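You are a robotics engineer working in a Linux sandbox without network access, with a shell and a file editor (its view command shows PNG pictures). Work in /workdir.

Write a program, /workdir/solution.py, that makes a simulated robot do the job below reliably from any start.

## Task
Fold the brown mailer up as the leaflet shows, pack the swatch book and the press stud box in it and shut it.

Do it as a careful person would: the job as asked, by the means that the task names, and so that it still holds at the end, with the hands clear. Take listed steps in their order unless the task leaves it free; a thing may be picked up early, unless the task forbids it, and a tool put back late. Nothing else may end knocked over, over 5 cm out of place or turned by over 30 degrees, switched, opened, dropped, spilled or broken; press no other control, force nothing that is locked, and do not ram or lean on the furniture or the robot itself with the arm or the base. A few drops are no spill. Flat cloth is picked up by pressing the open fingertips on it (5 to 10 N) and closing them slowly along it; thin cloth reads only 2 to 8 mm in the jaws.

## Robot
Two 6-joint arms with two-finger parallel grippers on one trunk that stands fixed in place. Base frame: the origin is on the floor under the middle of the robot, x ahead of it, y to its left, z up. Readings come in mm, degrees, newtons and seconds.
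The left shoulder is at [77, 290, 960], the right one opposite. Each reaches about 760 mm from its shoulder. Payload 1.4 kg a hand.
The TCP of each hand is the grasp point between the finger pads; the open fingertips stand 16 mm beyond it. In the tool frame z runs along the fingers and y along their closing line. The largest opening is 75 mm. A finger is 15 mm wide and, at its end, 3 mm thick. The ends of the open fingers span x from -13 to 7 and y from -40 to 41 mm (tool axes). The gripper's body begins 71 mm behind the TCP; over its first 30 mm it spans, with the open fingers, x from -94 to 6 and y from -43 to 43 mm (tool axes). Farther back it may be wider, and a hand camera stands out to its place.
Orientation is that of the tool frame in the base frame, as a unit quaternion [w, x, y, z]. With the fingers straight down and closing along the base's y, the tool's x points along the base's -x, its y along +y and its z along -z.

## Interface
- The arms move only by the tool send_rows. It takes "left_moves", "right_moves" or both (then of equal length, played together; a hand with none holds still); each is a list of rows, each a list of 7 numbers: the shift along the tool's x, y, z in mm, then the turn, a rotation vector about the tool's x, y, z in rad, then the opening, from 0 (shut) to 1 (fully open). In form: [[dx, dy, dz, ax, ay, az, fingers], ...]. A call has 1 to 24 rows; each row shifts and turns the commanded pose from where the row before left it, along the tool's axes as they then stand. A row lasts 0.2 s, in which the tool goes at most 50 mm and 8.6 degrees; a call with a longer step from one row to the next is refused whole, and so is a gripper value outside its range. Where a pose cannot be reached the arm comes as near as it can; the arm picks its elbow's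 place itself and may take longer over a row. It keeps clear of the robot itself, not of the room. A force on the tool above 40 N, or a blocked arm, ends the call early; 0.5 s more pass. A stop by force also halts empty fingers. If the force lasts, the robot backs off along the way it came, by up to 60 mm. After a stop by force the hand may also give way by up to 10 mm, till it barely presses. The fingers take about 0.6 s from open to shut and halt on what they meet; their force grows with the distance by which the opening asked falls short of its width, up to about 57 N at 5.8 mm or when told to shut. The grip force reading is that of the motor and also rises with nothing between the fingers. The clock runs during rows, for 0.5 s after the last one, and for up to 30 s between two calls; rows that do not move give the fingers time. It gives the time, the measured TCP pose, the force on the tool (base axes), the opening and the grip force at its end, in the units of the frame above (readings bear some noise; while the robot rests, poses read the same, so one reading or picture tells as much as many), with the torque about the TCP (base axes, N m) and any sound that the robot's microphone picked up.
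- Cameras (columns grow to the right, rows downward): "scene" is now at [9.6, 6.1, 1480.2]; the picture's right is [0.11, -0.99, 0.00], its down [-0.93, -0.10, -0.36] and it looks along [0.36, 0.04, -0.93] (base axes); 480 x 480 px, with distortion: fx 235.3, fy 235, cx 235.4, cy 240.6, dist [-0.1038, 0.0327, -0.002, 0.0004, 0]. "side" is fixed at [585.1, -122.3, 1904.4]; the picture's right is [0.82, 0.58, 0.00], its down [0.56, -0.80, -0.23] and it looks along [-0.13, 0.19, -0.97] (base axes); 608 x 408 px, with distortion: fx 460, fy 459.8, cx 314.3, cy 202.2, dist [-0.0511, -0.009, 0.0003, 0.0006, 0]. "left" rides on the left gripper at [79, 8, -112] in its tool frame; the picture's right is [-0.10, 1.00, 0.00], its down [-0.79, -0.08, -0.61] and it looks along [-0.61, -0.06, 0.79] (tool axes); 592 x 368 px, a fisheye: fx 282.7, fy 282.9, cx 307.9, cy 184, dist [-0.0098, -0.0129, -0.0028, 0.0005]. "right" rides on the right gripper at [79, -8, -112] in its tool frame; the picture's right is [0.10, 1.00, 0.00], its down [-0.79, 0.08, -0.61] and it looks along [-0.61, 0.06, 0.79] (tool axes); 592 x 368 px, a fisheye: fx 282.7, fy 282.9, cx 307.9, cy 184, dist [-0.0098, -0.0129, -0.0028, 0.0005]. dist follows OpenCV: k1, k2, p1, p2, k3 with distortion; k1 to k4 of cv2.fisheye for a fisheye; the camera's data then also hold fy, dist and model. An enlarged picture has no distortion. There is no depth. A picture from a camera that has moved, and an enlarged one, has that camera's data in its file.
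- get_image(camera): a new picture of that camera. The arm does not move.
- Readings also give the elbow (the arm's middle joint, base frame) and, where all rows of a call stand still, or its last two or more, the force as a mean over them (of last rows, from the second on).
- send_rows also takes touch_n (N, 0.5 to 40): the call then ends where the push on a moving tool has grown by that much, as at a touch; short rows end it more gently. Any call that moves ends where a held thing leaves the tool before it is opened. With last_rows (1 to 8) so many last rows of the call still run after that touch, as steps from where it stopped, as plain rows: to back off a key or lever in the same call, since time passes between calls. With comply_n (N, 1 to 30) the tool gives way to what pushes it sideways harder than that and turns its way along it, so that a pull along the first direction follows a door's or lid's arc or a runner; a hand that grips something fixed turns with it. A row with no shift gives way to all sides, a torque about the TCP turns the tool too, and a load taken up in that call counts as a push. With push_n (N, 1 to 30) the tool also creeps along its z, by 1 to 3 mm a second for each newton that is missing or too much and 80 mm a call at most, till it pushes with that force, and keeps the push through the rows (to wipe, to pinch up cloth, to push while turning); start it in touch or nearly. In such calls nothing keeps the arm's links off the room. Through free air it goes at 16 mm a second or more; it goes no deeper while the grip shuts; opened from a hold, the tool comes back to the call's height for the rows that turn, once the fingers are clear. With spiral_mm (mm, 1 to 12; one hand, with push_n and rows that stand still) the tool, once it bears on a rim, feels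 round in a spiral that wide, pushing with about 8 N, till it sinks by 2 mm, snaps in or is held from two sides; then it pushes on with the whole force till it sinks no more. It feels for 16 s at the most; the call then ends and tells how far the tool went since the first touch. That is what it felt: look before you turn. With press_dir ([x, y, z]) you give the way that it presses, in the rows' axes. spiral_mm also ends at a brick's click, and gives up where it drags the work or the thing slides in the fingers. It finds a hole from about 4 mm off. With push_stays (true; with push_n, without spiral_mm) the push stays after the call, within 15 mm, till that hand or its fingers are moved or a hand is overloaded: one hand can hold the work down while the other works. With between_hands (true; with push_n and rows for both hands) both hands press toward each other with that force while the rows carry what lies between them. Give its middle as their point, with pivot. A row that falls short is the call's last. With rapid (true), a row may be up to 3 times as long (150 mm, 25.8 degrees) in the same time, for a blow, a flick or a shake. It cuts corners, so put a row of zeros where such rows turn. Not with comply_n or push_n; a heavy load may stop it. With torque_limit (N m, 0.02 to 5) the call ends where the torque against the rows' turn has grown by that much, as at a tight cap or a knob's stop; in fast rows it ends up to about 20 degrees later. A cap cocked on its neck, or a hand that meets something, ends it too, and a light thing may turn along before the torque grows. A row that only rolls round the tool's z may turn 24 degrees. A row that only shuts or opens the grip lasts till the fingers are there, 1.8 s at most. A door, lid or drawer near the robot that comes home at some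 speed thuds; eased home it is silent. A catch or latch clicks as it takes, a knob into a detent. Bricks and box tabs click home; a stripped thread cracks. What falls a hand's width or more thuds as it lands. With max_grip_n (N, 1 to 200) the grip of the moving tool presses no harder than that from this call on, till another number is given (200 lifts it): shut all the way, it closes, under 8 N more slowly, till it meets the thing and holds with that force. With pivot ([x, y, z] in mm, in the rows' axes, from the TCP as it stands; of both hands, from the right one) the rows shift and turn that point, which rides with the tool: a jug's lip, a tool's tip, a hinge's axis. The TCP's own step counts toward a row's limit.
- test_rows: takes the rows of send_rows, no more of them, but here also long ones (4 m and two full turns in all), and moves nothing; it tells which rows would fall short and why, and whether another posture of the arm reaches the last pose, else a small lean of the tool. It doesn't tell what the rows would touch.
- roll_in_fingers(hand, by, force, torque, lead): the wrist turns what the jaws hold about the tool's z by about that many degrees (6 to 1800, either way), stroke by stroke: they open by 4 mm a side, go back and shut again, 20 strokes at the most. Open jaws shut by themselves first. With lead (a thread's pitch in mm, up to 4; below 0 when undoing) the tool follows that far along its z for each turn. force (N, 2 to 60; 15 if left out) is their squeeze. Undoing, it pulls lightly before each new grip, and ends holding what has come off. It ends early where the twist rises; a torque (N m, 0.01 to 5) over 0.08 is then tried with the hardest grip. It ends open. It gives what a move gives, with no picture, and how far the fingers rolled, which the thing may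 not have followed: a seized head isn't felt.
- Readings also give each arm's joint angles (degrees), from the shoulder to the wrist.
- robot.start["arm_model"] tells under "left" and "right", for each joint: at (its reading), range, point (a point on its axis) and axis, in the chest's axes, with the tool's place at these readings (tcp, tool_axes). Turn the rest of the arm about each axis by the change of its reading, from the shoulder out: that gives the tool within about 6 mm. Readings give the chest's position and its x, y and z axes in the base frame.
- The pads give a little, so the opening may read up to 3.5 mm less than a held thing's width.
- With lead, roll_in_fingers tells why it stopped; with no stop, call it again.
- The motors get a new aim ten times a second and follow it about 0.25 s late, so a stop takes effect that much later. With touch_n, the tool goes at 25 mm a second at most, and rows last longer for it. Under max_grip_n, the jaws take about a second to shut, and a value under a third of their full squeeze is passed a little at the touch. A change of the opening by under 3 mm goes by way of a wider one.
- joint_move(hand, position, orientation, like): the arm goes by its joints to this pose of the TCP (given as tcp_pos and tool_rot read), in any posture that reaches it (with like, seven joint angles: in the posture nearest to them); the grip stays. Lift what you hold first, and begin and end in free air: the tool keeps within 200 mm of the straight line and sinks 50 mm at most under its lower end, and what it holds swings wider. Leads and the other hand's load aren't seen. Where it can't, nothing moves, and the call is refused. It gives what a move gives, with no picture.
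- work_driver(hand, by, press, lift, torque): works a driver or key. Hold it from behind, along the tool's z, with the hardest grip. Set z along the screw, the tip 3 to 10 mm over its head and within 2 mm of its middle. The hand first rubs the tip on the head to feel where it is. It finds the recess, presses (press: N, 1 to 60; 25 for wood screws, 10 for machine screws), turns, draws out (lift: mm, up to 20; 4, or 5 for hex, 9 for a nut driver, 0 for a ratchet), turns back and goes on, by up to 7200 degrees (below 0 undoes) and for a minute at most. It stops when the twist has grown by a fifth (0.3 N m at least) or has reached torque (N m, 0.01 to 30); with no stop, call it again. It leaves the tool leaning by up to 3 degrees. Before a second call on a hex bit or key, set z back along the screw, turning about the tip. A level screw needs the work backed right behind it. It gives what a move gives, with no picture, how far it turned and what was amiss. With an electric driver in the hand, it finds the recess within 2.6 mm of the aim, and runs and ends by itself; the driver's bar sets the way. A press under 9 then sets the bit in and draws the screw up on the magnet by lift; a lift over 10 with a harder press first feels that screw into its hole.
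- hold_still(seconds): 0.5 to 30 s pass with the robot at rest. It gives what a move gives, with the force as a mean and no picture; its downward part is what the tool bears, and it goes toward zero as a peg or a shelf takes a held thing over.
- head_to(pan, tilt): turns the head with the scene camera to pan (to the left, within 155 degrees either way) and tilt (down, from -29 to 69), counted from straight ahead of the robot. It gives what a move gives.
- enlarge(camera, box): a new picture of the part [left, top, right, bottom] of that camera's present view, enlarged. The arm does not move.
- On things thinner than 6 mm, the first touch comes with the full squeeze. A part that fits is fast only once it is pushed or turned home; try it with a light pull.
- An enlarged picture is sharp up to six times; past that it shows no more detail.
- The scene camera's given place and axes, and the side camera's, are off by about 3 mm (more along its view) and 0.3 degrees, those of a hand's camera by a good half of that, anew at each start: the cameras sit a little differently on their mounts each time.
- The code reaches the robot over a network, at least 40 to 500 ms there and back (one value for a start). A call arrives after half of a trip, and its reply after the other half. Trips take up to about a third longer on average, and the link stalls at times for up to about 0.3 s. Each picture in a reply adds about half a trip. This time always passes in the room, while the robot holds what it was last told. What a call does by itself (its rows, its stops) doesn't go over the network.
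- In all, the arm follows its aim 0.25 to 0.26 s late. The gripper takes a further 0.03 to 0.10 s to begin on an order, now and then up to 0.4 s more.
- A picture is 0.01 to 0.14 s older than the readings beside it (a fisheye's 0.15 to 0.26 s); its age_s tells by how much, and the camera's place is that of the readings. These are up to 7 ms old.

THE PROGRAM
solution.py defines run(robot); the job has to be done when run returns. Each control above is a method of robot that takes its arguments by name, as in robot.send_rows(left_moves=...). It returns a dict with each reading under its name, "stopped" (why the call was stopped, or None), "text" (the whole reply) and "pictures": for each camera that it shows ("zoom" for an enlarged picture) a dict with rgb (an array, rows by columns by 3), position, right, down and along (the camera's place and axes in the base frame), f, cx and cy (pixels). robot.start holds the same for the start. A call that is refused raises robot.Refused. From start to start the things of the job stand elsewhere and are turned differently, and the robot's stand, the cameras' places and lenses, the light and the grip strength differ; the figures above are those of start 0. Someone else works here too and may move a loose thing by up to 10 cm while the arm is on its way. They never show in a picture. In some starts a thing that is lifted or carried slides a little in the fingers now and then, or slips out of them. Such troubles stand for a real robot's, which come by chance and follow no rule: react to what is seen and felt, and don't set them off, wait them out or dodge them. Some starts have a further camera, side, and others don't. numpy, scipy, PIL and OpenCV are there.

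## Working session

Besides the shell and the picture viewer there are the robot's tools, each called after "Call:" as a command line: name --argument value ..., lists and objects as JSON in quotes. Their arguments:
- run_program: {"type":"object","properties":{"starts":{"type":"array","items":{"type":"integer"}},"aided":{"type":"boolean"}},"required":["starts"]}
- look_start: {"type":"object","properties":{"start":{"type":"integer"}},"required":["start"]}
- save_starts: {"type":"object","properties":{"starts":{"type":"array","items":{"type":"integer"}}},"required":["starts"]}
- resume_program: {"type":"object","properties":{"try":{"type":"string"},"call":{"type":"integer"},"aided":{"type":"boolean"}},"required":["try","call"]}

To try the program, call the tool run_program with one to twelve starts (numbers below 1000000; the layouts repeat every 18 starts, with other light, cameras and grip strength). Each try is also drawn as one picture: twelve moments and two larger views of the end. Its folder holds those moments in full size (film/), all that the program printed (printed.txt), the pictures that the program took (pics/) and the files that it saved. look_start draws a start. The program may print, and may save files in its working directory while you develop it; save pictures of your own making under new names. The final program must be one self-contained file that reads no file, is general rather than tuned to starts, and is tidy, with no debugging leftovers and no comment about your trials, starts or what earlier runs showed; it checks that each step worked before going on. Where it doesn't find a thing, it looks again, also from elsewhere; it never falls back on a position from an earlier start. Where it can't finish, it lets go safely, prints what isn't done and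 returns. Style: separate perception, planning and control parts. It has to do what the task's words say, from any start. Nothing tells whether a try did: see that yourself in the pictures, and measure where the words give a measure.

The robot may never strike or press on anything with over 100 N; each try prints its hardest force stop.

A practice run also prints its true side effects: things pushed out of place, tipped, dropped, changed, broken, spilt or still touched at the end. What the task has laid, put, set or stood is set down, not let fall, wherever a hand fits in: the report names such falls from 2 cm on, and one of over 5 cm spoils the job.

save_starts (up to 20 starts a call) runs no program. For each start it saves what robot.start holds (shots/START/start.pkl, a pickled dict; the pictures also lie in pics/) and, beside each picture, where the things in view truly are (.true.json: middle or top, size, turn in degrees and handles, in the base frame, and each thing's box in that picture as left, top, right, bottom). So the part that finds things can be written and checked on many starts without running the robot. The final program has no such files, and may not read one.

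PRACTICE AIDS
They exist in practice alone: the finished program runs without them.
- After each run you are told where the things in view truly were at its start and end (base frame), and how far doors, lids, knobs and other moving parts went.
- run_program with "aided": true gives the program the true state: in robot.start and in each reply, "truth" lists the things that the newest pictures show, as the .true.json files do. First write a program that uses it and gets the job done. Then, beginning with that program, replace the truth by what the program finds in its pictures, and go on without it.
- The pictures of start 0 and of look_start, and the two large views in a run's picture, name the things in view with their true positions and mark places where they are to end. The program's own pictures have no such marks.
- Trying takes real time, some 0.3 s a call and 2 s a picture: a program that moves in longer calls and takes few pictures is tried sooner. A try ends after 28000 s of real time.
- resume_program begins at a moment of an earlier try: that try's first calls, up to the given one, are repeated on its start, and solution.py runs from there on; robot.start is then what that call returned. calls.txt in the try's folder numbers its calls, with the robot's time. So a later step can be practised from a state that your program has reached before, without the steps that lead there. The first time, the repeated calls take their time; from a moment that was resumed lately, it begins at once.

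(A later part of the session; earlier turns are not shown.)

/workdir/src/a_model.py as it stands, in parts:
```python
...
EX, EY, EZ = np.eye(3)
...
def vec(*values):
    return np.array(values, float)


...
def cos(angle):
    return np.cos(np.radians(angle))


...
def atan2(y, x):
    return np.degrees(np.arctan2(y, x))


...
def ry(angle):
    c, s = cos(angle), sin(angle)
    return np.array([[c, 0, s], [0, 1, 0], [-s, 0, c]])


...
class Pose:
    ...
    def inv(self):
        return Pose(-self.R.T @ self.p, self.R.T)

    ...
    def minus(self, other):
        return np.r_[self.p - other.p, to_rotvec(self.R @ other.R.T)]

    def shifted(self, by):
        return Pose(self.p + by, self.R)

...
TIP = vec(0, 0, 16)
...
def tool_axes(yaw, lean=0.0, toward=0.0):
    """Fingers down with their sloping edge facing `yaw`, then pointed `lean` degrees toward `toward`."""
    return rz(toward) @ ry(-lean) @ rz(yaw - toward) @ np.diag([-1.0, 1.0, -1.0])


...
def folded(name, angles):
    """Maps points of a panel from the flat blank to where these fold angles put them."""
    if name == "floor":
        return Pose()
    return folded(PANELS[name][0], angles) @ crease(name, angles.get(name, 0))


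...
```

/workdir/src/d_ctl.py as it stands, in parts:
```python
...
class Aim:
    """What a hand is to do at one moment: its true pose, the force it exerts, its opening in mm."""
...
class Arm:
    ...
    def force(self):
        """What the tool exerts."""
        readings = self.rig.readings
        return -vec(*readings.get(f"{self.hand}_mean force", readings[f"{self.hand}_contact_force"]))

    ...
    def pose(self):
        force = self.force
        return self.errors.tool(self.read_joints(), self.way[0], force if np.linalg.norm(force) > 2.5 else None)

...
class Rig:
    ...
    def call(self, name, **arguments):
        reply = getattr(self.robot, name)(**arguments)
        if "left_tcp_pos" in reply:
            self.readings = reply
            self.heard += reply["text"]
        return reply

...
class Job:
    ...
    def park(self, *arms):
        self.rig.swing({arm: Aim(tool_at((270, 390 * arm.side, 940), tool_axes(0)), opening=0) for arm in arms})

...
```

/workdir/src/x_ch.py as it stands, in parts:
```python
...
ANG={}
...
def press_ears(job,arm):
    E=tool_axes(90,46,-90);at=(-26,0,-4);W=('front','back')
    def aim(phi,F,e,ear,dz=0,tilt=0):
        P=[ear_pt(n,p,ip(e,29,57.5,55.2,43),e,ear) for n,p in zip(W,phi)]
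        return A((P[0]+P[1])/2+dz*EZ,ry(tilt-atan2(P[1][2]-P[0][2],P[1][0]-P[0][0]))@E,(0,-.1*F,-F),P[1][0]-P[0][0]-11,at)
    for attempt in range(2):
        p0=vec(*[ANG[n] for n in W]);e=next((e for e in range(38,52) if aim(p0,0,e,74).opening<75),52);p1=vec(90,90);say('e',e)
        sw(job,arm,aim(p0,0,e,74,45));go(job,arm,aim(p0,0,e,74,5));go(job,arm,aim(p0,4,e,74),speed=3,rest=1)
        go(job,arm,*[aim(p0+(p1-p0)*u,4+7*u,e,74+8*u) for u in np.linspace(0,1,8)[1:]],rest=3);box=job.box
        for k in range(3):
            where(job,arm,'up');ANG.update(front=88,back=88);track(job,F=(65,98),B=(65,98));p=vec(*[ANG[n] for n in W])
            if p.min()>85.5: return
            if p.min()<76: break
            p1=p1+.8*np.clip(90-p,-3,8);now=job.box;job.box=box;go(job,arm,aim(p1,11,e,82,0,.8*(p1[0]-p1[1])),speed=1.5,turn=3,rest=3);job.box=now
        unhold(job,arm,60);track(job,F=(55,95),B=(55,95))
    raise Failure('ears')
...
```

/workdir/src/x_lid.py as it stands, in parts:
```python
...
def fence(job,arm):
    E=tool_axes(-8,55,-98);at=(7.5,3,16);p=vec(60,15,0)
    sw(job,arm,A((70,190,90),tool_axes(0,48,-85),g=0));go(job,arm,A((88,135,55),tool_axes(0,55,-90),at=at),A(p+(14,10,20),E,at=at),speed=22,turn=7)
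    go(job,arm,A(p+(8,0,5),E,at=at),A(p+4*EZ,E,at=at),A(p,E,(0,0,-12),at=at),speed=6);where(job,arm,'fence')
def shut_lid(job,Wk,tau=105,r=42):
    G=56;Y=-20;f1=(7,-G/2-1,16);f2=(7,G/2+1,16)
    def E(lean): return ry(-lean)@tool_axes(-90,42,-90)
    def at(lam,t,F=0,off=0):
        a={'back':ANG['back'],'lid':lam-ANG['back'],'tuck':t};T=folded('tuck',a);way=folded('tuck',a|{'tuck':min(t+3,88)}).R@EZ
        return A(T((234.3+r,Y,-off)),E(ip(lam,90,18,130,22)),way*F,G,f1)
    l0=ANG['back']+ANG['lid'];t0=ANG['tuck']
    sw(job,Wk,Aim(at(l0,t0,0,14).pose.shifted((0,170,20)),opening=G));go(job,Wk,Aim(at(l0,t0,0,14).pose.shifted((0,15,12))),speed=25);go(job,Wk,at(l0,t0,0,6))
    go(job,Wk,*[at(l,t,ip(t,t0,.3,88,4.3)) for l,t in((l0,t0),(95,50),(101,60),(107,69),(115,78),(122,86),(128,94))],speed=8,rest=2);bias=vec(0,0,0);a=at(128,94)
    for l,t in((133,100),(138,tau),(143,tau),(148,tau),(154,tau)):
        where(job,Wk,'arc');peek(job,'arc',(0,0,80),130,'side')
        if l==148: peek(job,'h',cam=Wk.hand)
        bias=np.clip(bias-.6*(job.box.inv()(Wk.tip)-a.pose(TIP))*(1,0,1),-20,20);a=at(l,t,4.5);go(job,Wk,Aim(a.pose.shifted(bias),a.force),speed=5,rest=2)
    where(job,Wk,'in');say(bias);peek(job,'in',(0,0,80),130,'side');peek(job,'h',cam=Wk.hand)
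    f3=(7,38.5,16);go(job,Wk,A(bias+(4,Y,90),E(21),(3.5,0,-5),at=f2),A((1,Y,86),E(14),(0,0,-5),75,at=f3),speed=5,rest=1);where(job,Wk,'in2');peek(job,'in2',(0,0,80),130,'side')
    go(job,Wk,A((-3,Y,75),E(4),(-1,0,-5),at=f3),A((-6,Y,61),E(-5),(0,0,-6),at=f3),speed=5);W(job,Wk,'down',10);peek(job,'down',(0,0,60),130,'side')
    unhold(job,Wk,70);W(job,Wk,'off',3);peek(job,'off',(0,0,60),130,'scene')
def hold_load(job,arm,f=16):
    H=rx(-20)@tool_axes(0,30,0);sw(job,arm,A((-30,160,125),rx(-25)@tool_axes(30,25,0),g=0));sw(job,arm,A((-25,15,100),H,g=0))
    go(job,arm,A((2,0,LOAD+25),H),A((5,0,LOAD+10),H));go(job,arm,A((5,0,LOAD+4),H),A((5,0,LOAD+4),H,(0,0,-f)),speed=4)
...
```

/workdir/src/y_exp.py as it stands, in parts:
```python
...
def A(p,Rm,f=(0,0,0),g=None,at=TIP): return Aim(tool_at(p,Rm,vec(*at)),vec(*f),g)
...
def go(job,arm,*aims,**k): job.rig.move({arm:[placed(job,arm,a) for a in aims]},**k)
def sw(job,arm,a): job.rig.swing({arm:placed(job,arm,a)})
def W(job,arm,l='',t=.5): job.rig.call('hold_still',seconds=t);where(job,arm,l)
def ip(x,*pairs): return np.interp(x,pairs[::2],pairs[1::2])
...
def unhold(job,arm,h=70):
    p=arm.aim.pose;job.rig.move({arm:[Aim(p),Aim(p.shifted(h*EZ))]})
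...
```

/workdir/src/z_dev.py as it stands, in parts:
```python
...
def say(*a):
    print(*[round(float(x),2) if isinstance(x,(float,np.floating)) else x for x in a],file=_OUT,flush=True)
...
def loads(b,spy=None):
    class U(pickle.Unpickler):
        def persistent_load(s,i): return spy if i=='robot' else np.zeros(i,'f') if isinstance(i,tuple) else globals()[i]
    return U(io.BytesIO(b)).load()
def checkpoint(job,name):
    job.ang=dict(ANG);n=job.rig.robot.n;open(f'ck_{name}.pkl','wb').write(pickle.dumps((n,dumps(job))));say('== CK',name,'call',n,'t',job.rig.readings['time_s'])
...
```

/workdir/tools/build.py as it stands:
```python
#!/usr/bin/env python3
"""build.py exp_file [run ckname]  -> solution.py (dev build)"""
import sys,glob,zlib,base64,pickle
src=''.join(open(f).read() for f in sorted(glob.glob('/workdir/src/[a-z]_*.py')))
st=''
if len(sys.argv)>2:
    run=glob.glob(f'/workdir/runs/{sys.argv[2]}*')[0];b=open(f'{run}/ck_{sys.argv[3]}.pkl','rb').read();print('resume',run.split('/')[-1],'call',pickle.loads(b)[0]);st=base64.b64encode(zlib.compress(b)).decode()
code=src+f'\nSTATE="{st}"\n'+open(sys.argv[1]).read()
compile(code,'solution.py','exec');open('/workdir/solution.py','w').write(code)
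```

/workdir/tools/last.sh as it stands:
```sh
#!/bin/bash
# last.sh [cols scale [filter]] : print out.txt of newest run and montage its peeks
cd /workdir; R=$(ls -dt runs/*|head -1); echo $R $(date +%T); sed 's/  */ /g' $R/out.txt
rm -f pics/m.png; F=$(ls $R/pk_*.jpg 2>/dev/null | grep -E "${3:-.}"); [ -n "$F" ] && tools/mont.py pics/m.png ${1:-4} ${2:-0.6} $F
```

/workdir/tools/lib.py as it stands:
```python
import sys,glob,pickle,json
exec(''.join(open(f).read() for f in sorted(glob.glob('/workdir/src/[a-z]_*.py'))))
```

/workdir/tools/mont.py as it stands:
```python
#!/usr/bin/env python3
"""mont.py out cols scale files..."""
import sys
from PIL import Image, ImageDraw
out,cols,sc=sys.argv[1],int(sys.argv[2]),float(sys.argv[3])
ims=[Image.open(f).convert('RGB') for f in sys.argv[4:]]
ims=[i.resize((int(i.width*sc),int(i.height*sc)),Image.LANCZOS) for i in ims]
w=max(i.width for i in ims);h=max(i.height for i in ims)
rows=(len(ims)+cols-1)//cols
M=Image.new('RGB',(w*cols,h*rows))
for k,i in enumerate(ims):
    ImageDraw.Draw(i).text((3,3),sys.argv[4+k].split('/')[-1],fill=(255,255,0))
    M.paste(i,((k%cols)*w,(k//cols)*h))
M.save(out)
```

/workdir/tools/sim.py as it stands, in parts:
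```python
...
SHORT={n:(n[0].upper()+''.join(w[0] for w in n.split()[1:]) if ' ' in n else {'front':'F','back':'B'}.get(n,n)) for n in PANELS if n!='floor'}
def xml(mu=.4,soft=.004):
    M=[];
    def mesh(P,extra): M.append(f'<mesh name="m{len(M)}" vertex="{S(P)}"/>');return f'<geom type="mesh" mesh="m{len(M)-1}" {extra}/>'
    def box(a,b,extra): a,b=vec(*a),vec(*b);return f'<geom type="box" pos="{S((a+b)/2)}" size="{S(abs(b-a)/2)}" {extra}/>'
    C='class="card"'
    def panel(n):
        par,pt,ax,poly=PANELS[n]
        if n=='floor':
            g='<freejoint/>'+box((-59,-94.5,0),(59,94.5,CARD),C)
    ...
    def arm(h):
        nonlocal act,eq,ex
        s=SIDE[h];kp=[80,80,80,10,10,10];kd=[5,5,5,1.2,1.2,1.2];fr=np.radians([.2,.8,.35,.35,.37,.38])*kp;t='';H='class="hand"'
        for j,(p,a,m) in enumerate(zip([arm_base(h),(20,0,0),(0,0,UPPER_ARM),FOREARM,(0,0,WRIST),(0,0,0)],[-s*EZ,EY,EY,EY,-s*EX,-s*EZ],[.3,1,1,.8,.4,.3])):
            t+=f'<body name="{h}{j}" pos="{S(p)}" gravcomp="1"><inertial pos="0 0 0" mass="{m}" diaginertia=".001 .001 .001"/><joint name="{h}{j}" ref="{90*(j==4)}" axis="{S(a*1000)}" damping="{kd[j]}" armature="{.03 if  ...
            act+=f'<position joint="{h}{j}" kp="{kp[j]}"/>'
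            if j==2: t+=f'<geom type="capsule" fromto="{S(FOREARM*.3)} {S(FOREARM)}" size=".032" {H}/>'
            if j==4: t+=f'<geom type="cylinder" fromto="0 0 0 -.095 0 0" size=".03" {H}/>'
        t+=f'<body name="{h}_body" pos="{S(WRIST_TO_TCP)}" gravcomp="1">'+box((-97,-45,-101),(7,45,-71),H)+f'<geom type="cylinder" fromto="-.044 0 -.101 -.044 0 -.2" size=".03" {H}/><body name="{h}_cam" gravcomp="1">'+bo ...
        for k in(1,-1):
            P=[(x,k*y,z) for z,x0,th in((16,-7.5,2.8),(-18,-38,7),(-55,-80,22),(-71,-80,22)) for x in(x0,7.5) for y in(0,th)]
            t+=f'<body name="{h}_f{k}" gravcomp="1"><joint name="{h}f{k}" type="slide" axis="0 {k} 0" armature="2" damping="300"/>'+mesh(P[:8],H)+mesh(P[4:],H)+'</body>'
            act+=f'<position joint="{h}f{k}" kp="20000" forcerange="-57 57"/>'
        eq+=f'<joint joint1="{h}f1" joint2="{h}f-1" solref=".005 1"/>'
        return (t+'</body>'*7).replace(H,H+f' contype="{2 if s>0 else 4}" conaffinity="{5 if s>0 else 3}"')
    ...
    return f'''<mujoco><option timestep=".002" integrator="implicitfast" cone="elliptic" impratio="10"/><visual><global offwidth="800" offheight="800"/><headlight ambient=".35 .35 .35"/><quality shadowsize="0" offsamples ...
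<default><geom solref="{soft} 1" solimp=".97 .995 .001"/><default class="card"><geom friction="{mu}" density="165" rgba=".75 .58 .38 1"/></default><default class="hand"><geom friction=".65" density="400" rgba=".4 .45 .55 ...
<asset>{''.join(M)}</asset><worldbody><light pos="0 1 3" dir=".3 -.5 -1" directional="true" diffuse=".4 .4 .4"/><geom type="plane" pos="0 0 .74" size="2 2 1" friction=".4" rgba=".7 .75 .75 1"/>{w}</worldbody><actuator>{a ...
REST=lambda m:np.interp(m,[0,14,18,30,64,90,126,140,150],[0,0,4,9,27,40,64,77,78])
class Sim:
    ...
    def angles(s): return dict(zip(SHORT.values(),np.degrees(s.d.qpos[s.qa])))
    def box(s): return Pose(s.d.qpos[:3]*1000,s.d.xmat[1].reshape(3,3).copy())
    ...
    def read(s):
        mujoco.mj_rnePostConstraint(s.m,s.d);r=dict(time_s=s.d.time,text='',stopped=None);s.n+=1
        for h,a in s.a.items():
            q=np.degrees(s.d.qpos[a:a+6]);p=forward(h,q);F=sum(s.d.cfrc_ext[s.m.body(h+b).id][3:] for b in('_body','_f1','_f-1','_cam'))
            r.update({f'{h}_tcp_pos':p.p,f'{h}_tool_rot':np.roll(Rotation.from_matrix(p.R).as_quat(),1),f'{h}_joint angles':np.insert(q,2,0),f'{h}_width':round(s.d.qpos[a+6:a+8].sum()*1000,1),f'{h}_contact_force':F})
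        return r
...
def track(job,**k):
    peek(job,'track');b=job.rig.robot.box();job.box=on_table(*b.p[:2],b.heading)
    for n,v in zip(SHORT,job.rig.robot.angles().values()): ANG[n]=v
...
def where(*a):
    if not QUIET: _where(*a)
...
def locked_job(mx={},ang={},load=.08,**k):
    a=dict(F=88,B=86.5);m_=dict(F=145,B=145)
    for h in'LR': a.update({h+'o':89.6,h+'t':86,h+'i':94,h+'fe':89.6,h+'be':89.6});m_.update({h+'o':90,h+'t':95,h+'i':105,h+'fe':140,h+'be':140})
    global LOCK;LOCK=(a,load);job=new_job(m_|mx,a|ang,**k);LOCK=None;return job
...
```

View /workdir/pics/m.png

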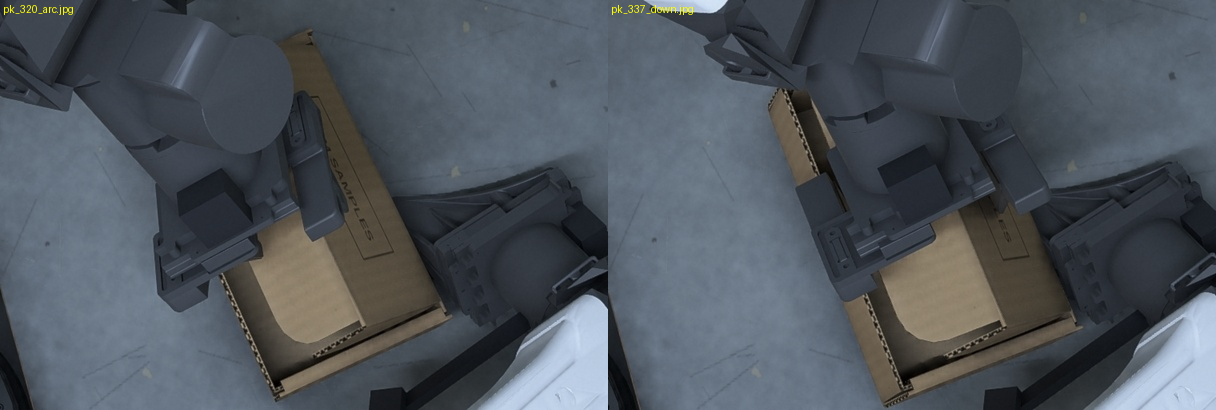

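```bash
cd /workdir && python - <<'E'
s=open('tools/sim.py').read()
s=s.replace("def xml(mu=.4,soft=.004):","def xml(mu=.4,soft=.004,fmu=.65):").replace('<geom friction=".65" density="400"','<geom friction="{fmu}" priority="1" density="400"').replace("box((-97,-45,-101),(7,45,-71),H)","box((-97,-45,-101),(7,45,-58),H)")
s=s.replace('size="2 2 1" friction=".4"','size="2 2 1" name="table" friction=".4"')
open('tools/sim.py','w').write(s)
s=open('src/x_lid.py').read()
a=s.index('def shut_lid');b=s.index('def hold_load')
s=s[:a]+'''def shut_lid(job,Wk,tau=109,r=36,G=46):
    Y=-20;f1=(7,-G/2,16);f2=(7,G/2+1,16)
    def E(lean): return ry(-lean)@tool_axes(-90,42,-90)
    def at(lam,t,off=0):
        a={'back':ANG['back'],'lid':lam-ANG['back'],'tuck':t};T=folded('tuck',a)
        N1=ip(t,t0,10,88,155)/r;N2=max(0,(ip(lam,l0,0,110,190)-N1*(r+114*cos(t)))/100)
        return A(T((234.3+r,Y,-off)),E(max(lam-121,10)),(T.R@EZ*N1+folded('lid',a).R@EZ*N2)*(off==0),G,f1)
    l0=ANG['back']+ANG['lid'];t0=ANG['tuck']
    sw(job,Wk,Aim(at(l0,t0,14).pose.shifted((0,170,20)),opening=G));go(job,Wk,Aim(at(l0,t0,14).pose.shifted((0,15,12))),speed=25);go(job,Wk,at(l0,t0,6))
    go(job,Wk,*[at(max(l,l0),max(t,t0)) for l,t in((l0,t0),(95,50),(101,60),(107,69),(115,77),(123,83),(131,89))],speed=8,rest=2);bias=vec(0,0,0);a=at(131,89)
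    for l,t in((136,99),(140,tau),(144,tau),(148,tau),(153,tau),(157,tau-3)):
        where(job,Wk,'arc');peek(job,'arc%d'%l,(0,0,80),130,'side')
        if l==153: peek(job,'h',cam=Wk.hand)
        bias=np.clip(bias-.6*(job.box.inv()(Wk.tip)-a.pose(TIP))*(1,0,1),-20,20);a=at(l,t);go(job,Wk,Aim(a.pose.shifted(bias),a.force),speed=5,rest=2)
    where(job,Wk,'in');peek(job,'in',(0,0,80),130,'side');peek(job,'h',cam=Wk.hand)
    f3=(7,38.5,16);go(job,Wk,A(bias+(-6,Y,86),E(28),(2.5,0,-5),at=f2),A((-5,Y,82),E(16),(0,0,-5),75,at=f3),speed=5,rest=1);where(job,Wk,'in2');peek(job,'in2',(0,0,80),130,'side')
    go(job,Wk,A((-7,Y,73),E(4),(-1,0,-5),at=f3),A((-9,Y,61),E(-5),(0,0,-6),at=f3),speed=5);W(job,Wk,'down',10);peek(job,'down',(0,0,60),130,'side')
    unhold(job,Wk,70);W(job,Wk,'off',3);peek(job,'off',(0,0,60),130,'scene')
'''
open('src/x_lid.py','w').write(s)
E
cat > /tmp/s7.py <<'E'
exec(open('/workdir/tools/sim.py').read())
ONLY='lid tuck'.split();where=lambda *a:0;_pk=peek
def peek(j,l,*a,**k):
    if l in('arc136','arc144','arc153','arc157','in','in2','off'): s=j.rig.robot;A_=s.angles();print(f"{l}:{A_['B']+A_['lid']:.0f}/{A_['tuck']:.0f}",end=' ' if l!='off' else f' {s.box().minus(j.box).round()} {s.touch}\n')
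for fmu,k,seed in((.65,1,0),(.3,1.2,0),(.65,1.2,1),(.3,1,2),(.45,1.2,3),(.65,1,4)):
    job=locked_job(dict(Lw=140,Rw=140,tuck=86),dict(B=90,F=86.5),fmu=fmu,err=2*(seed>0),seed=seed);L,R=job.rig.arms;s=job.rig.robot;s.Mp[s.names.index('lid')]*=k
    s.m.geom_friction[[g for g in range(s.m.ngeom) if s.m.body(s.m.geom_bodyid[g]).name.startswith('right_')],0]=.65
    print(fmu,k,end=' ');fence(job,R);track(job);shut_lid(job,L)
E
time python /tmp/s7.py
```

```text
0.65 1 arc136:135/78 arc144:150/85 arc153:154/90 arc157:153/110 in:157/111 in2:165/92 off:182/85 [-15.   2.  -0.  -0.  -0.  -4.] {('right_body', 'lid'): 0.6}
0.3 1.2 arc136:116/106 arc144:134/115 arc153:143/115 arc157:149/114 in:152/114 in2:159/97 off:167/97 [-11.   3.  -0.  -0.  -0.  -1.] {('right_body', 'lid'): 1.1}
0.65 1.2 arc136:133/86 arc144:147/89 arc153:153/99 arc157:157/103 in:159/103 in2:163/93 off:182/87 [-13.  -0.  -0.  -0.  -0.  -2.] {}
0.3 1 arc136:135/77 arc144:150/82 arc153:156/85 arc157:159/85 in:162/82 in2:175/42 off:138/41 [ 4.  1. -0. -0. -0. -0.] {}
0.45 1.2 arc136:136/79 arc144:149/83 arc153:155/86 arc157:159/85 in:162/81 in2:174/45 off:137/41 [ 2.  2. -0.  0. -0. -2.] {('right_body', 'lid'): 0.5}
0.65 1 arc136:139/75 arc144:153/83 arc153:158/84 arc157:162/81 in:164/78 in2:175/49 off:140/41 [ 2.  2. -0.  0. -0. -2.] {('right_body', 'lid'): 0.8}
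real	0m39.080s
user	0m38.748s
sys	0m0.108s
```

```bash
cd /workdir && python - <<'E'
s=open('src/x_lid.py').read()
a=s.index('    for l,t in((136,99)');b=s.index("    where(job,Wk,'in');")
s=s[:a]+'''    for l,t in((131,89),(135,99),(139,tau),(144,tau),(149,tau),(153,tau),(157,tau-3)):
        a=at(l,t)
        for k in range(4):
            go(job,Wk,Aim(a.pose.shifted(bias),a.force),speed=5,rest=1);e=(job.box.inv()(Wk.tip)-a.pose(TIP))*(1,0,1);bias=np.clip(bias-.8*e,-35,35)
            if np.linalg.norm(e)<3: break
        peek(job,'arc%d'%l,(0,0,80),130,'side');say(k,e,bias)
        if l==149: peek(job,'h',cam=Wk.hand)
'''+s[b:]
open('src/x_lid.py','w').write(s)
E
cat > /tmp/s7.py <<'E'
exec(open('/workdir/tools/sim.py').read())
import sys
ONLY='lid tuck'.split();where=lambda *a:0;_pk=peek;B=[];say=lambda *a:B.append(a)
def peek(j,l,*a,**k):
    if l in('arc131','arc139','arc149','arc153','in','in2','off'): s=j.rig.robot;A_=s.angles();print(f"{A_['B']+A_['lid']:.0f}/{A_['tuck']:.0f}",end=' ' if l!='off' else f' {s.box().minus(j.box)[[0,1,5]].round()} n{sum(b[0] for b in B)} b{B[-3][2][::2].round()} e{B[-3][1][::2].round()}\n')
for G in map(int,sys.argv[1:]):
  for fmu,k,seed in((.65,1,0),(.3,1.2,0),(.65,1.2,1),(.3,1,2),(.45,1.2,3),(.65,1,4)):
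    job=locked_job(dict(Lw=140,Rw=140,tuck=86),dict(B=90,F=86.5),fmu=fmu,err=2*(seed>0),seed=seed);L,R=job.rig.arms;s=job.rig.robot;s.Mp[s.names.index('lid')]*=k
    s.m.geom_friction[[g for g in range(s.m.ngeom) if s.m.body(s.m.geom_bodyid[g]).name.startswith('right_')],0]=.65;B.clear()
    print(G,fmu,k,L.errors.params[6:9:2].round(),end=' ');fence(job,R);track(job);shut_lid(job,L,G=G)
E
(python /tmp/s7.py 46 >/tmp/o1 & python /tmp/s7.py 51 > /tmp/o2; wait); cat /tmp/o1 /tmp/o2
```

```text
46 0.65 1 [0. 0.] 137/78 145/99 152/105 156/104 159/103 165/92 182/83 [-16.   1.  -1.] n10 b[12.  9.] e[2. 1.]
46 0.3 1.2 [0. 0.] 127/102 135/113 143/116 150/113 153/112 158/99 134/63 [-10.   3.  -1.] n9 b[-17. -13.] e[1. 2.]
46 0.65 1.2 [1. 0.] 133/86 144/100 150/104 154/104 157/104 163/94 182/87 [-14.  -1.  -1.] n6 b[9. 6.] e[1. 1.]
46 0.3 1 [ 0. -0.] 137/75 145/97 153/99 157/99 160/97 164/92 182/87 [-17.   0.   1.] n9 b[13.  9.] e[2. 1.]
46 0.45 1.2 [4. 1.] 136/79 145/93 152/99 156/99 159/97 163/93 182/87 [-18.  -0.   0.] n5 b[12.  8.] e[2. 0.]
46 0.65 1 [-1.  2.] 139/77 147/103 154/108 157/108 161/105 166/92 182/85 [-13.   1.  -2.] n11 b[15. 10.] e[3. 1.]
51 0.65 1 [0. 0.] 137/77 145/99 153/104 156/104 160/102 166/92 182/83 [-16.   1.  -3.] n10 b[13.  9.] e[2. 0.]
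51 0.3 1.2 [0. 0.] 125/101 132/114 139/116 143/116 148/115 154/101 130/61 [-7.  1. -1.] n10 b[-12.  -8.] e[2. 2.]
51 0.65 1.2 [1. 0.] 134/86 144/100 151/106 154/105 158/102 161/94 182/87 [-11.   0.  -1.] n6 b[11.  7.] e[ 3. -0.]
51 0.3 1 [ 0. -0.] 137/75 145/96 153/99 156/99 161/97 164/93 182/87 [-16.  -0.   0.] n7 b[13. 10.] e[2. 1.]
51 0.45 1.2 [4. 1.] 135/79 145/93 153/98 155/98 160/96 162/94 178/90 [-16.  -0.  -0.] n5 b[12.  9.] e[3. 0.]
51 0.65 1 [-1.  2.] 139/76 147/102 154/108 157/108 162/106 168/92 182/85 [-14.   2.  -2.] n10 b[16. 11.] e[2. 0.]
```

```bash
cd /workdir && python - <<'E'
s=open('src/x_lid.py').read()
s=s.replace("tau=109,r=36,G=46","tau=114,r=36,G=45").replace("((131,89),(135,99),(139,tau),(144,tau),(149,tau),(153,tau),(157,tau-3))","((131,95),(135,106),(139,tau),(144,tau),(149,tau),(153,tau),(157,tau-4),(161,tau-9))").replace("max(lam-121,10)","np.clip(lam-121,10,33)")
a=s.index('    f3=(7,38.5,16)');b=s.index("W(job,Wk,'down',10)")
s=s[:a]+'''    def on(lam,lean,g,F,b=0): return A(folded('lid',{'back':ANG['back'],'lid':lam-ANG['back']})((192,Y,0))+bias*b,E(lean),F,g,(7,g/2+1,16))
    go(job,Wk,on(164,30,G,(2.5,0,-4.5),.6),on(168,18,75,(0,0,-5)),speed=5,rest=1);where(job,Wk,'in2');peek(job,'in2',(0,0,80),130,'side')
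    go(job,Wk,on(175,5,75,(0,0,-6)),on(183,-5,75,(0,0,-7)),speed=5);'''+s[b:]
open('src/x_lid.py','w').write(s)
E
(python /tmp/s7.py 42 >/tmp/o1 & python /tmp/s7.py 46 > /tmp/o2; wait); cat /tmp/o1 /tmp/o2
```

```text
42 0.65 1 [0. 0.] 138/82 145/107 153/111 155/111 162/107 171/90 182/85 [-17.   4.   1.] n12 b[11. 10.] e[2. 1.]
42 0.3 1.2 [0. 0.] 130/106 137/119 144/121 150/120 160/114 156/102 174/94 [-10.   2.   0.] n10 b[-17. -14.] e[1. 0.]
42 0.65 1.2 [1. 0.] 134/89 144/107 151/111 154/111 162/108 171/90 182/87 [-16.   3.  -0.] n8 b[9. 6.] e[2. 1.]
42 0.3 1 [ 0. -0.] 138/78 145/104 147/113 152/112 162/106 169/92 182/87 [-14.   2.  -0.] n9 b[-7. -4.] e[-0.  0.]
42 0.45 1.2 [4. 1.] 137/81 144/105 153/105 155/105 163/100 169/92 182/87 [-17.   2.  -1.] n9 b[8. 6.] e[3. 1.]
42 0.65 1 [-1.  2.] 140/82 147/111 152/114 156/113 162/110 172/90 182/87 [-15.   4.   2.] n14 b[12. 10.] e[2. 1.]
46 0.65 1 [0. 0.] 138/82 145/108 153/111 155/111 160/105 169/91 182/85 [-15.   3.   1.] n9 b[12. 11.] e[2. 1.]
46 0.3 1.2 [0. 0.] 127/106 134/119 142/119 149/117 159/111 144/97 174/93 [1. 0. 0.] n9 b[-18. -14.] e[-2. -1.]
46 0.65 1.2 [1. 0.] 134/89 143/107 151/111 153/111 159/107 168/92 182/87 [-13.   2.  -0.] n8 b[8. 5.] e[2. 0.]
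46 0.3 1 [ 0. -0.] 138/78 145/103 143/114 148/113 159/109 164/94 182/87 [-10.   2.   0.] n9 b[-6. -3.] e[-0.  1.]
46 0.45 1.2 [4. 1.] 136/81 144/105 152/105 155/105 161/99 166/93 182/87 [-14.   1.  -0.] n8 b[8. 5.] e[3. 2.]
46 0.65 1 [-1.  2.] 140/82 147/111 152/114 156/113 160/108 170/91 182/87 [-13.   3.   1.] n13 b[13. 10.] e[2. 1.]
```

```bash
cd /workdir && python - <<'E'
s=open('src/x_lid.py').read()
s=s.replace("G=45","G=43").replace("go(job,Wk,on(164,30,G,(2.5,0,-4.5),.6),on(168,18,75,(0,0,-5)),speed=5,rest=1)","go(job,Wk,*[on(163+7*u,32-16*u,G+(75-G)*u,(3.5-2.5*u,0,-4-1.5*u),1-u) for u in np.linspace(0,1,9)[1:]],speed=9,rest=1)")
open('src/x_lid.py','w').write(s)
E
cat > exp/e25.py <<'E'
def experiment(job):
    rig=job.rig;L,R=rig.arms
    shut_lid(job,L);checkpoint(job,'S');unhold(job,R,30);go(job,R,A((100,190,70),tool_axes(0,48,-85)),speed=25);job.park(L,R);rig.call('hold_still',seconds=20);peek(job,'off2',(0,0,60),130,'scene')
E
python /tmp/s7.py 43; python tools/build.py exp/e25.py 042 Fe
```

```text
43 0.65 1 [0. 0.] 138/82 145/107 153/111 155/111 161/108 166/92 182/87 [-9.  2. -1.] n10 b[12. 10.] e[2. 1.]
43 0.3 1.2 [0. 0.] 130/105 136/120 144/121 151/116 162/110 156/103 169/96 [-6.  2. -0.] n9 b[-18. -14.] e[-3. -1.]
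43 0.65 1.2 [1. 0.] 134/90 143/107 151/111 154/111 162/107 165/94 182/87 [-8.  3. -0.] n9 b[9. 6.] e[2. 0.]
43 0.3 1 [ 0. -0.] 138/78 145/103 145/114 151/113 161/107 164/93 182/87 [-7.  2. -1.] n8 b[-6. -3.] e[-0.  1.]
43 0.45 1.2 [4. 1.] 137/81 144/105 152/106 155/105 163/100 165/94 182/87 [-11.   3.  -0.] n9 b[8. 5.] e[3. 1.]
43 0.65 1 [-1.  2.] 140/82 147/111 152/114 156/113 162/110 167/91 182/87 [-8.  2. -0.] n13 b[12. 10.] e[2. 1.]
resume 042_start13 call 314
```

Call:
resume_program --try "042_start13" --call 314 --aided true

```text
start 13: the program ran to its end; ended at 799 s after 47 calls; force stops 0; side effects: none; picture: runs/043_start13/film.png
truly, at the start (base frame, mm): brown mailer middle [373.0, 2.0, 741.0], turned -81.0 degrees; swatch book middle [355.0, 390.0, 748.0], turned 65.0 degrees; brown mailer inside top [377.0, 2.0, 743.0], turned -81.0 degrees; press stud box middle [308.0, -296.0, 749.0], turned 6.0 degrees; brown mailer left wall top middle [347.0, 168.0, 741.0], turned to 0.0 degrees (shut 90.0, open 0.0); brown mailer left inner wall middle [342.0, 200.0, 741.0], turned to 0.0 degrees (shut 90.0, open 0.0); brown mailer left outer wall middle [353.0, 134.0, 741.0], turned to -0.0 degrees (shut 90.0, open 0.0); brown mailer left back ear middle [441.0, 140.0, 741.0], turned to 0.0 degrees (shut 90.0, open 0.0); brown mailer left front ear middle [267.0, 113.0, 741.0], turned to -0.0 degrees (shut 90.0, open 0.0); brown mailer right front ear middle [305.0, -136.0, 741.0], turned to -0.0 degrees (shut 90.0, open 0.0); brown mailer right outer wall middle [394.0, -131.0, 741.0], turned to -0.0 degrees (shut 90.0, open 0.0); brown mailer right wall top middle [399.0, -164.0, 741.0], turned to 0.0 degrees (shut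 90.0, open 0.0); brown mailer front wall middle [285.0, -12.0, 741.0], turned to 0.0 degrees (shut 90.0, open 0.0); brown mailer left lid wing middle [532.0, 142.0, 741.0], turned to 0.0 degrees (shut 90.0, open 0.0); brown mailer right inner wall middle [404.0, -197.0, 741.0], turned to 0.0 degrees (shut 90.0, open 0.0); brown mailer back wall middle [462.0, 15.0, 741.0], turned to -0.0 degrees (shut 90.0, open 0.0)
truly, at the end (base frame, mm): brown mailer middle [401.0, -14.0, 741.0], turned -84.0 degrees; swatch book middle [356.0, 390.0, 748.0], turned 65.0 degrees; brown mailer inside top [405.0, -14.0, 743.0], turned -84.0 degrees; press stud box middle [308.0, -296.0, 749.0], turned 6.0 degrees; brown mailer right lid wing middle [407.0, -106.0, 818.0], turned to 88.9 degrees (shut 90.0, open 0.0); brown mailer right front ear middle [377.0, -117.0, 772.0], turned to 89.5 degrees (shut 90.0, open 0.0); brown mailer right wall top middle [411.0, -114.0, 803.0], turned to 88.4 degrees (shut 90.0, open 0.0); brown mailer right outer wall middle [411.0, -117.0, 772.0], turned to 89.5 degrees (shut 90.0, open 0.0); brown mailer left wall top middle [390.0, 86.0, 802.0], turned to 92.1 degrees (shut 90.0, open 0.0); brown mailer left lid wing middle [388.0, 75.0, 818.0], turned to 94.7 degrees (shut 90.0, open 0.0); brown mailer right inner wall middle [411.0, -110.0, 773.0], turned to 90.9 degrees (shut 90.0, open 0.0); brown mailer left front ear middle [356.0, 82.0, 772.0], turned to 89.5 degrees (shut 90.0, open 0.0); brown mailer left outer wall middle [390.0, 89.0, 772.0], turned to 89.6 degrees (shut 90.0, open 0.0); brown mailer left inner wall middle [391.0, 82.0, 772.0], turned to 87.2 degrees (shut 90.0, open 0.0); mailer leaflet middle [621.0, 462.0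, 873.0], turned -94.0 degrees; brown mailer tuck flap middle [338.0, -21.0, 869.0], turned to 35.5 degrees (shut 90.0, open 0.0)
truly, parts that move: brown mailer left wall top turns from 90 (shut) to 0 (open) degrees: 0 at the start, 0 to 92.3 on the way, 92.1 at the end; brown mailer left inner wall turns from 90 (shut) to 0 (open) degrees: 0 at the start, 0 to 87.2 on the way, 87.2 at the end; brown mailer left outer wall turns from 90 (shut) to 0 (open) degrees: -0 at the start, -0 to 89.6 on the way, 89.6 at the end; brown mailer left back ear turns from 90 (shut) to 0 (open) degrees: 0 at the start, 0 to 0 on the way, 0 at the end; brown mailer left front ear turns from 90 (shut) to 0 (open) degrees: -0 at the start, -0 to 89.5 on the way, 89.5 at the end; brown mailer right front ear turns from 90 (shut) to 0 (open) degrees: -0 at the start, -0 to 90 on the way, 89.5 at the end; brown mailer right outer wall turns from 90 (shut) to 0 (open) degrees: -0 at the start, -0 to 90.4 on the way, 89.5 at the end; brown mailer right wall top turns from 90 (shut) to 0 (open) degrees: 0 at the start, 0 to 89.9 on the way, 88.4 at the end
```

```bash
cd /workdir && tools/last.sh 4 0.55 '_h|in|down|off' | sed -E 's/ [LR](i|t|o|be|fe)=[0-9()]+//g'
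```

```text
runs/043_start13 21:01:32
[323] arc131 box d[-0. 2. 2.] a1 t1 B=91 F=86 Lw=95 Rw=89 lid=55 tuck=56
3 [-2. 0. -0.6] [10.6 0. 5.3]
[328] arc135 box d[-6. 2. 7.] a0 t5 B=91 F=86 Lw=95 Rw=89 lid=61 tuck=42
3 [2.7 0. 1.4] [-17.4 0. -1.5]
[331] arc139 box d[-6. 2. 4.] a0 t3 B=91 F=86 Lw=95 Rw=89 lid=69 tuck=42
1 [-0.3 0. -2.3] [-18.8 0. -3.7]
[334] arc144 box d[-7. 2. 4.] a-1 t3 B=91 F=86 Lw=95 Rw=89 lid=72 tuck=42
1 [ 0.4 0. -0.6] [-19.8 0. -6.1]
[336] arc149 box d[-8. 2. 2.] a-1 t0 B=91 F=86 Lw=95 Rw=89 lid=77 tuck=42
0 [-1.3 0. 1.8] [-18.8 0. -7.5]
[337] h box d[-8. 2. 2.] a-1 t0 B=91 F=86 Lw=95 Rw=89 lid=77 tuck=42
[339] arc153 box d[-8. 2. 1.] a-1 t0 B=91 F=86 Lw=95 Rw=89 lid=82 tuck=42
0 [-1.2 0. 0.5] [-17.8 0. -7.9]
[341] arc157 box d[-8. 2. 1.] a-1 t0 B=91 F=86 Lw=95 Rw=89 lid=85 tuck=42
0 [1.1 0. 1.1] [-18.7 0. -8.8]
[346] arc161 box d[-8. -4. 1.] a-1 t0 B=91 F=86 Lw=95 Rw=89 lid=86 tuck=28
3 [ 6. -0. 10.7] [-35. 0. -35.]
 l in tip [-32.6 -30.5 90.2] err [39.9 -5.3 43.1] F [-0.1 -2.7 -8. ] w 42.8
[347] in box d[-8. -4. 1.] a-1 t0 B=91 F=86 Lw=95 Rw=89 lid=86 tuck=28
[348] h box d[-8. -4. 1.] a-1 t0 B=91 F=86 Lw=95 Rw=89 lid=86 tuck=28
 l in2 tip [-54.9 -13.9 62.9] err [-3.9 11.3 -7.4] F [ 1.1 0.2 -0.2] w 75.0
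[350] in2 box d[-6. -6. 1.] a-3 t0 B=91 F=87 Lw=95 Rw=89 lid=85 tuck=42
 l down tip [-49.8 -21.6 74.2] err [2.2 3.6 6.1] F [ 2.9 -3.4 -11.1] w 74.8
[353] down box d[ 0. -13. 1.] a-2 t0 B=91 F=87 Lw=95 Rw=89 lid=86 tuck=28
 l off tip [-51.4 -25.2 139.8] err [0.6 0. 1.7] F [0.1 0. 0.4] w 75.0
[356] off box d[ -3. -18. 1.] a-1 t0 B=91 F=87 Lw=95 Rw=89 lid=54 tuck=36
== CK S call 356 t 769.6
[361] off2 box d[ -5. -17. 1.] a-1 t0 Lw=95 Rw=89 tuck=36
```

View /workdir/pics/m.png

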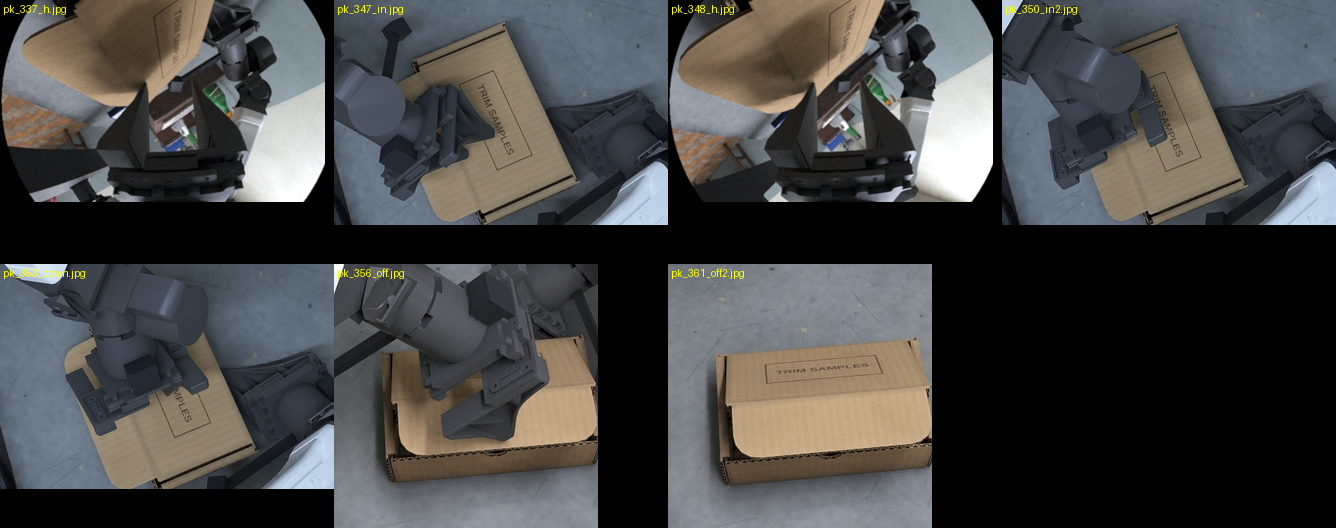

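```bash
cd /workdir; cat tools/ov.py | head -20; cat > /tmp/a.py <<'E'
exec(open('/workdir/tools/lib.py').read())
import glob,sys
run=glob.glob('/workdir/runs/043*')[0]
n,b=pickle.loads(open(run+'/ck_S.pkl','rb').read());job=loads(b);L=job.left
for n,a,k,r in pickle.load(open(run+'/log.pkl','rb')):
    if a in('send_rows','hold_still') and n<337:
        job.rig.readings=r;p=job.box.inv()@L.pose
        print(n,len(k.get('left_moves',[])),round(r['time_s'],1),p((7,-21.5,16)),'lean',round(atan2(p.R[2,1],p.R[0,1])),L.force@job.box.R,r['left_moment'],r['left_grip_force'],r['left_width'])
E
python /tmp/a.py
```

```text
"""helpers to load a run's pictures with arm state and truth"""
exec(open('/workdir/tools/lib.py').read())
def load_run(pre,ck=None):
    d=glob.glob(f'/workdir/runs/{pre}*')[0];log=pickle.load(open(d+'/log.pkl','rb'))
    f=f'{d}/ck_{ck}.pkl' if ck else sorted(glob.glob(d+'/ck_*.pkl'))[0];job=loads(pickle.load(open(f,'rb'))[1]);out={};rd=None;ang={};box=None
    for n,name,k,r in log:
        if 'left_tcp_pos' in r: rd=r
        for t in r.get('truth') or []:
            if 'moves' in t: ang[LONG[ABBR[t['name'][13:]]]]=t['now']
            if t['name']=='brown mailer': box=on_table(t['centre'][0]+2.8,t['centre'][1]-2,t['yaw']+90)
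        F=glob.glob(d+'/pk_%03d_*'%n)
        if F:
            cam,p=list(r['pictures'].items())[0];p=dict(p,rgb=cv2.imread(F[0])[...,::-1]);job.rig.readings=rd or job.rig.readings
            hands={a.hand:(a.pose,a.width) for a in job.rig.arms}
            pose=job.scene.pose if cam=='zoom' else hands[cam][0]@getattr(job,cam).errors.camera
            if k['camera']!='side' and rd: out[n]=dict(view=View(p,pose),hands=hands,ang=dict(ang),box=box,cam=cam,file=F[0])
    return job,out
def draw(im,view,P,c,k=2,closed=True):
    P=np.array(P,float);Q=np.roll(P,-1,0)
    for a,b in list(zip(P,Q))[:len(P)-(not closed)]: cv2.polylines(im,[np.int32((view.project(np.linspace(a,b,8))*k+(k-1)/2)*16)],False,c,1,cv2.LINE_AA,4)
315 24 712.7 [ 44.9 149.2 236.1] lean 10 [ 0.7 -0.5  0.7] [0.0, -0.02, 0.0] 0.1 43.4
316 7 714.8 [ 45.2  -5.9 226.2] lean 10 [ 1.  -1.1  0.9] [-0.03, 0.0, -0.05] 0.1 43.4
317 2 715.9 [ 40.  -20.6 210.3] lean 10 [-0.1  0.4 -0.1] [-0.01, 0.05, -0.02] 0.0 43.4
318 21 720.8 [-48.8 -21.5 126.7] lean 9 [ 2.8 -0.3 -4.3] [-0.03, 0.14, -0.04] 1.4 43.6
319 2 721.9 [-48.7 -19.6 120.4] lean 9 [ 3.3 -0.3 -3.7] [-0.01, 0.13, 0.02] 1.0 43.6
320 3 723.2 [-46.4 -19.8 123.4] lean 9 [ 3.6  0.1 -4.2] [-0.05, 0.09, -0.01] 1.0 43.6
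321 2 724.3 [-46.2 -19.1 123.4] lean 8 [ 4.3 -0.3 -3.5] [-0.06, 0.12, -0.02] 0.9 43.6
322 2 725.4 [-45.4 -18.7 123.9] lean 8 [ 4.1 -0.3 -2.5] [-0.03, 0.13, -0.01] 1.6 43.6
324 3 726.9 [-43.6 -20.9 116.5] lean 11 [ 2.8  0.7 -3.7] [-0.01, 0.12, 0.0] 1.6 43.6
325 2 728.0 [-23.3 -14.8 112.3] lean 16 [-0.7  0.5 -2.2] [-0.02, 0.07, 0.01] 0.0 43.2
326 5 729.7 [-30.5 -13.7 115. ] lean 17 [-1.   1.  -1.8] [0.01, 0.0, 0.03] 0.0 43.2
327 4 731.2 [-40.3 -13.6 112.8] lean 17 [-0.9 -0.4 -1.6] [0.0, 0.04, -0.02] 0.0 43.2
329 3 732.8 [-39.4 -16.5 107.3] lean 22 [-2.2  1.4 -0.8] [-0.01, 0.04, 0.01] 0.1 43.2
330 2 733.8 [-41.8 -15.3 100.1] lean 21 [-0.4  1.  -1.6] [-0.03, 0.04, 0.02] 0.0 43.2
332 3 735.4 [-43.7 -15.2  97.2] lean 27 [-1.1  1.  -1.4] [0.01, 0.02, -0.02] 0.1 43.2
333 2 736.5 [-44.2 -15.3  93. ] lean 27 [-0.  -0.4 -2.3] [-0.02, 0.02, 0.01] 0.1 43.2
335 3 738.1 [-48.3 -15.4  86.7] lean 31 [-0.7  0.3 -1.5] [-0.02, 0.01, 0.02] 0.1 43.2
```

```bash
cd /workdir; python - <<'E'
s=open('src/x_lid.py').read()
s=s.replace("tau=114,r=36,G=43","tau=110,r=42,G=45").replace("N1=ip(t,t0,10,88,155)/r;N2=max(0,(ip(lam,l0,0,110,190)-N1*(r+114*cos(t)))/100)","N1=ip(t,t0,12,88,190)/r;N2=max(0,(ip(lam,l0,0,110,220)-N1*(r+114*cos(t)))/110)").replace("np.clip(lam-121,10,33)","np.clip(lam-112,10,34)")
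s=s.replace("((l0,t0),(95,50),(101,60),(107,69),(115,77),(123,83),(131,89))","((l0,t0),(95,50),(100,60),(105,70),(111,81),(117,92),(123,102))").replace("((131,95),(135,106),(139,tau),(144,tau),(149,tau),(153,tau),(157,tau-4),(161,tau-9))","((129,106),(136,tau),(143,tau),(149,tau),(153,tau),(157,tau-2),(161,tau-6))").replace("for k in range(4)","for k in range(3)")
open('src/x_lid.py','w').write(s)
E
sed -i "s/'arc131','arc139'/'arc129','arc143'/; s/for fmu,k,seed in.*/for fmu,k,seed in((.5,1.2,0),(.12,1.2,0),(.5,1.7,1),(.12,1.7,2),(.25,1.2,3),(.25,1.5,4)):/; s/s.Mp\[s.names.index('lid')\]\*=k/s.Mp[s.names.index('lid')]*=k;s.Mp[s.names.index('tuck')]*=1.12/" /tmp/s7.py; (python /tmp/s7.py 43 >/tmp/o1 & python /tmp/s7.py 46 > /tmp/o2; wait); cat /tmp/o1 /tmp/o2
```

```text
43 0.5 1.2 [0. 0.] 125/115 144/112 149/111 154/110 166/102 166/94 182/87 [-9.  5. -0.] n6 b[-10. -11.] e[2. 1.]
43 0.12 1.2 [0. 0.] 128/113 141/117 146/119 156/113 165/109 156/100 178/91 [-3.  1.  0.] n6 b[-13. -11.] e[-2. -1.]
43 0.5 1.7 [1. 0.] 127/114 144/112 146/119 152/118 164/111 154/103 128/64 [-9.  1. -2.] n9 b[-23. -23.] e[3. 2.]
43 0.12 1.7 [ 0. -0.] 130/112 139/117 148/113 153/113 164/107 153/98 131/64 [1. 0. 1.] n6 b[-18. -18.] e[0. 2.]
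43 0.25 1.2 [4. 1.] 128/110 146/106 151/106 155/103 166/94 165/93 182/87 [-10.   2.  -0.] n6 b[-6. -5.] e[2. 2.]
43 0.25 1.5 [-1.  2.] 130/115 143/117 146/122 153/121 166/113 154/104 132/66 [-3.  1.  0.] n7 b[-22. -21.] e[2. 2.]
46 0.5 1.2 [0. 0.] 123/116 143/112 147/113 152/113 164/105 164/95 181/88 [-7.  4. -0.] n6 b[-12. -12.] e[2. 1.]
46 0.12 1.2 [0. 0.] 125/115 139/117 146/117 152/114 163/110 155/102 179/89 [-2.  1.  0.] n5 b[-14. -12.] e[-1.  0.]
46 0.5 1.7 [1. 0.] 123/116 142/113 146/114 150/117 162/112 153/103 128/64 [-9.  1. -2.] n10 b[-18. -18.] e[3. 2.]
46 0.12 1.7 [ 0. -0.] 127/112 136/120 144/119 150/118 162/113 150/101 131/64 [-0.  0.  0.] n7 b[-22. -22.] e[1. 2.]
46 0.25 1.2 [4. 1.] 126/111 144/109 148/110 153/110 164/103 162/94 182/87 [-7.  2. -0.] n7 b[-10.  -9.] e[1. 1.]
46 0.25 1.5 [-1.  2.] 127/115 140/118 144/121 151/120 164/112 153/104 131/66 [-3.  1.  1.] n7 b[-23. -22.] e[2. 2.]
```

```bash
cd /workdir && python - <<'E'
s=open('src/x_lid.py').read()
s=s.replace("(3.5-2.5*u,0,-4-1.5*u),1-u)","(ip(u,0,2.5,.5,-.7),0,-5-1.5*u),1-u)").replace("G=45","G=44").replace("tau=110","tau=108").replace("(117,92),(123,102)","(117,91),(123,99)").replace("(129,106)","(129,103)")
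open('src/x_lid.py','w').write(s)
E
python /tmp/s7.py 44; python tools/build.py exp/e25.py 042 Fe
```

```text
44 0.5 1.2 [0. 0.] 125/112 144/110 149/108 154/107 166/98 166/92 182/87 [-15.   4.  -1.] n2 b[-8. -9.] e[1. 1.]
44 0.12 1.2 [0. 0.] 126/111 141/113 147/115 152/116 165/107 162/95 181/88 [-11.   3.   1.] n8 b[-10. -10.] e[2. 2.]
44 0.5 1.7 [1. 0.] 127/111 145/109 147/115 152/116 163/110 155/103 128/62 [-12.   2.  -1.] n12 b[-18. -19.] e[3. 2.]
44 0.12 1.7 [ 0. -0.] 130/108 139/115 149/111 153/110 164/106 153/102 130/63 [-4.  0.  0.] n6 b[-17. -17.] e[0. 2.]
44 0.25 1.2 [4. 1.] 129/107 146/104 150/104 156/99 165/94 165/93 182/87 [-18.   3.   0.] n8 b[-5. -4.] e[1. 1.]
44 0.25 1.5 [-1.  2.] 130/112 143/115 145/121 153/118 165/111 156/103 134/64 [-8.  3.  1.] n7 b[-21. -20.] e[1. 1.]
resume 042_start13 call 314
```

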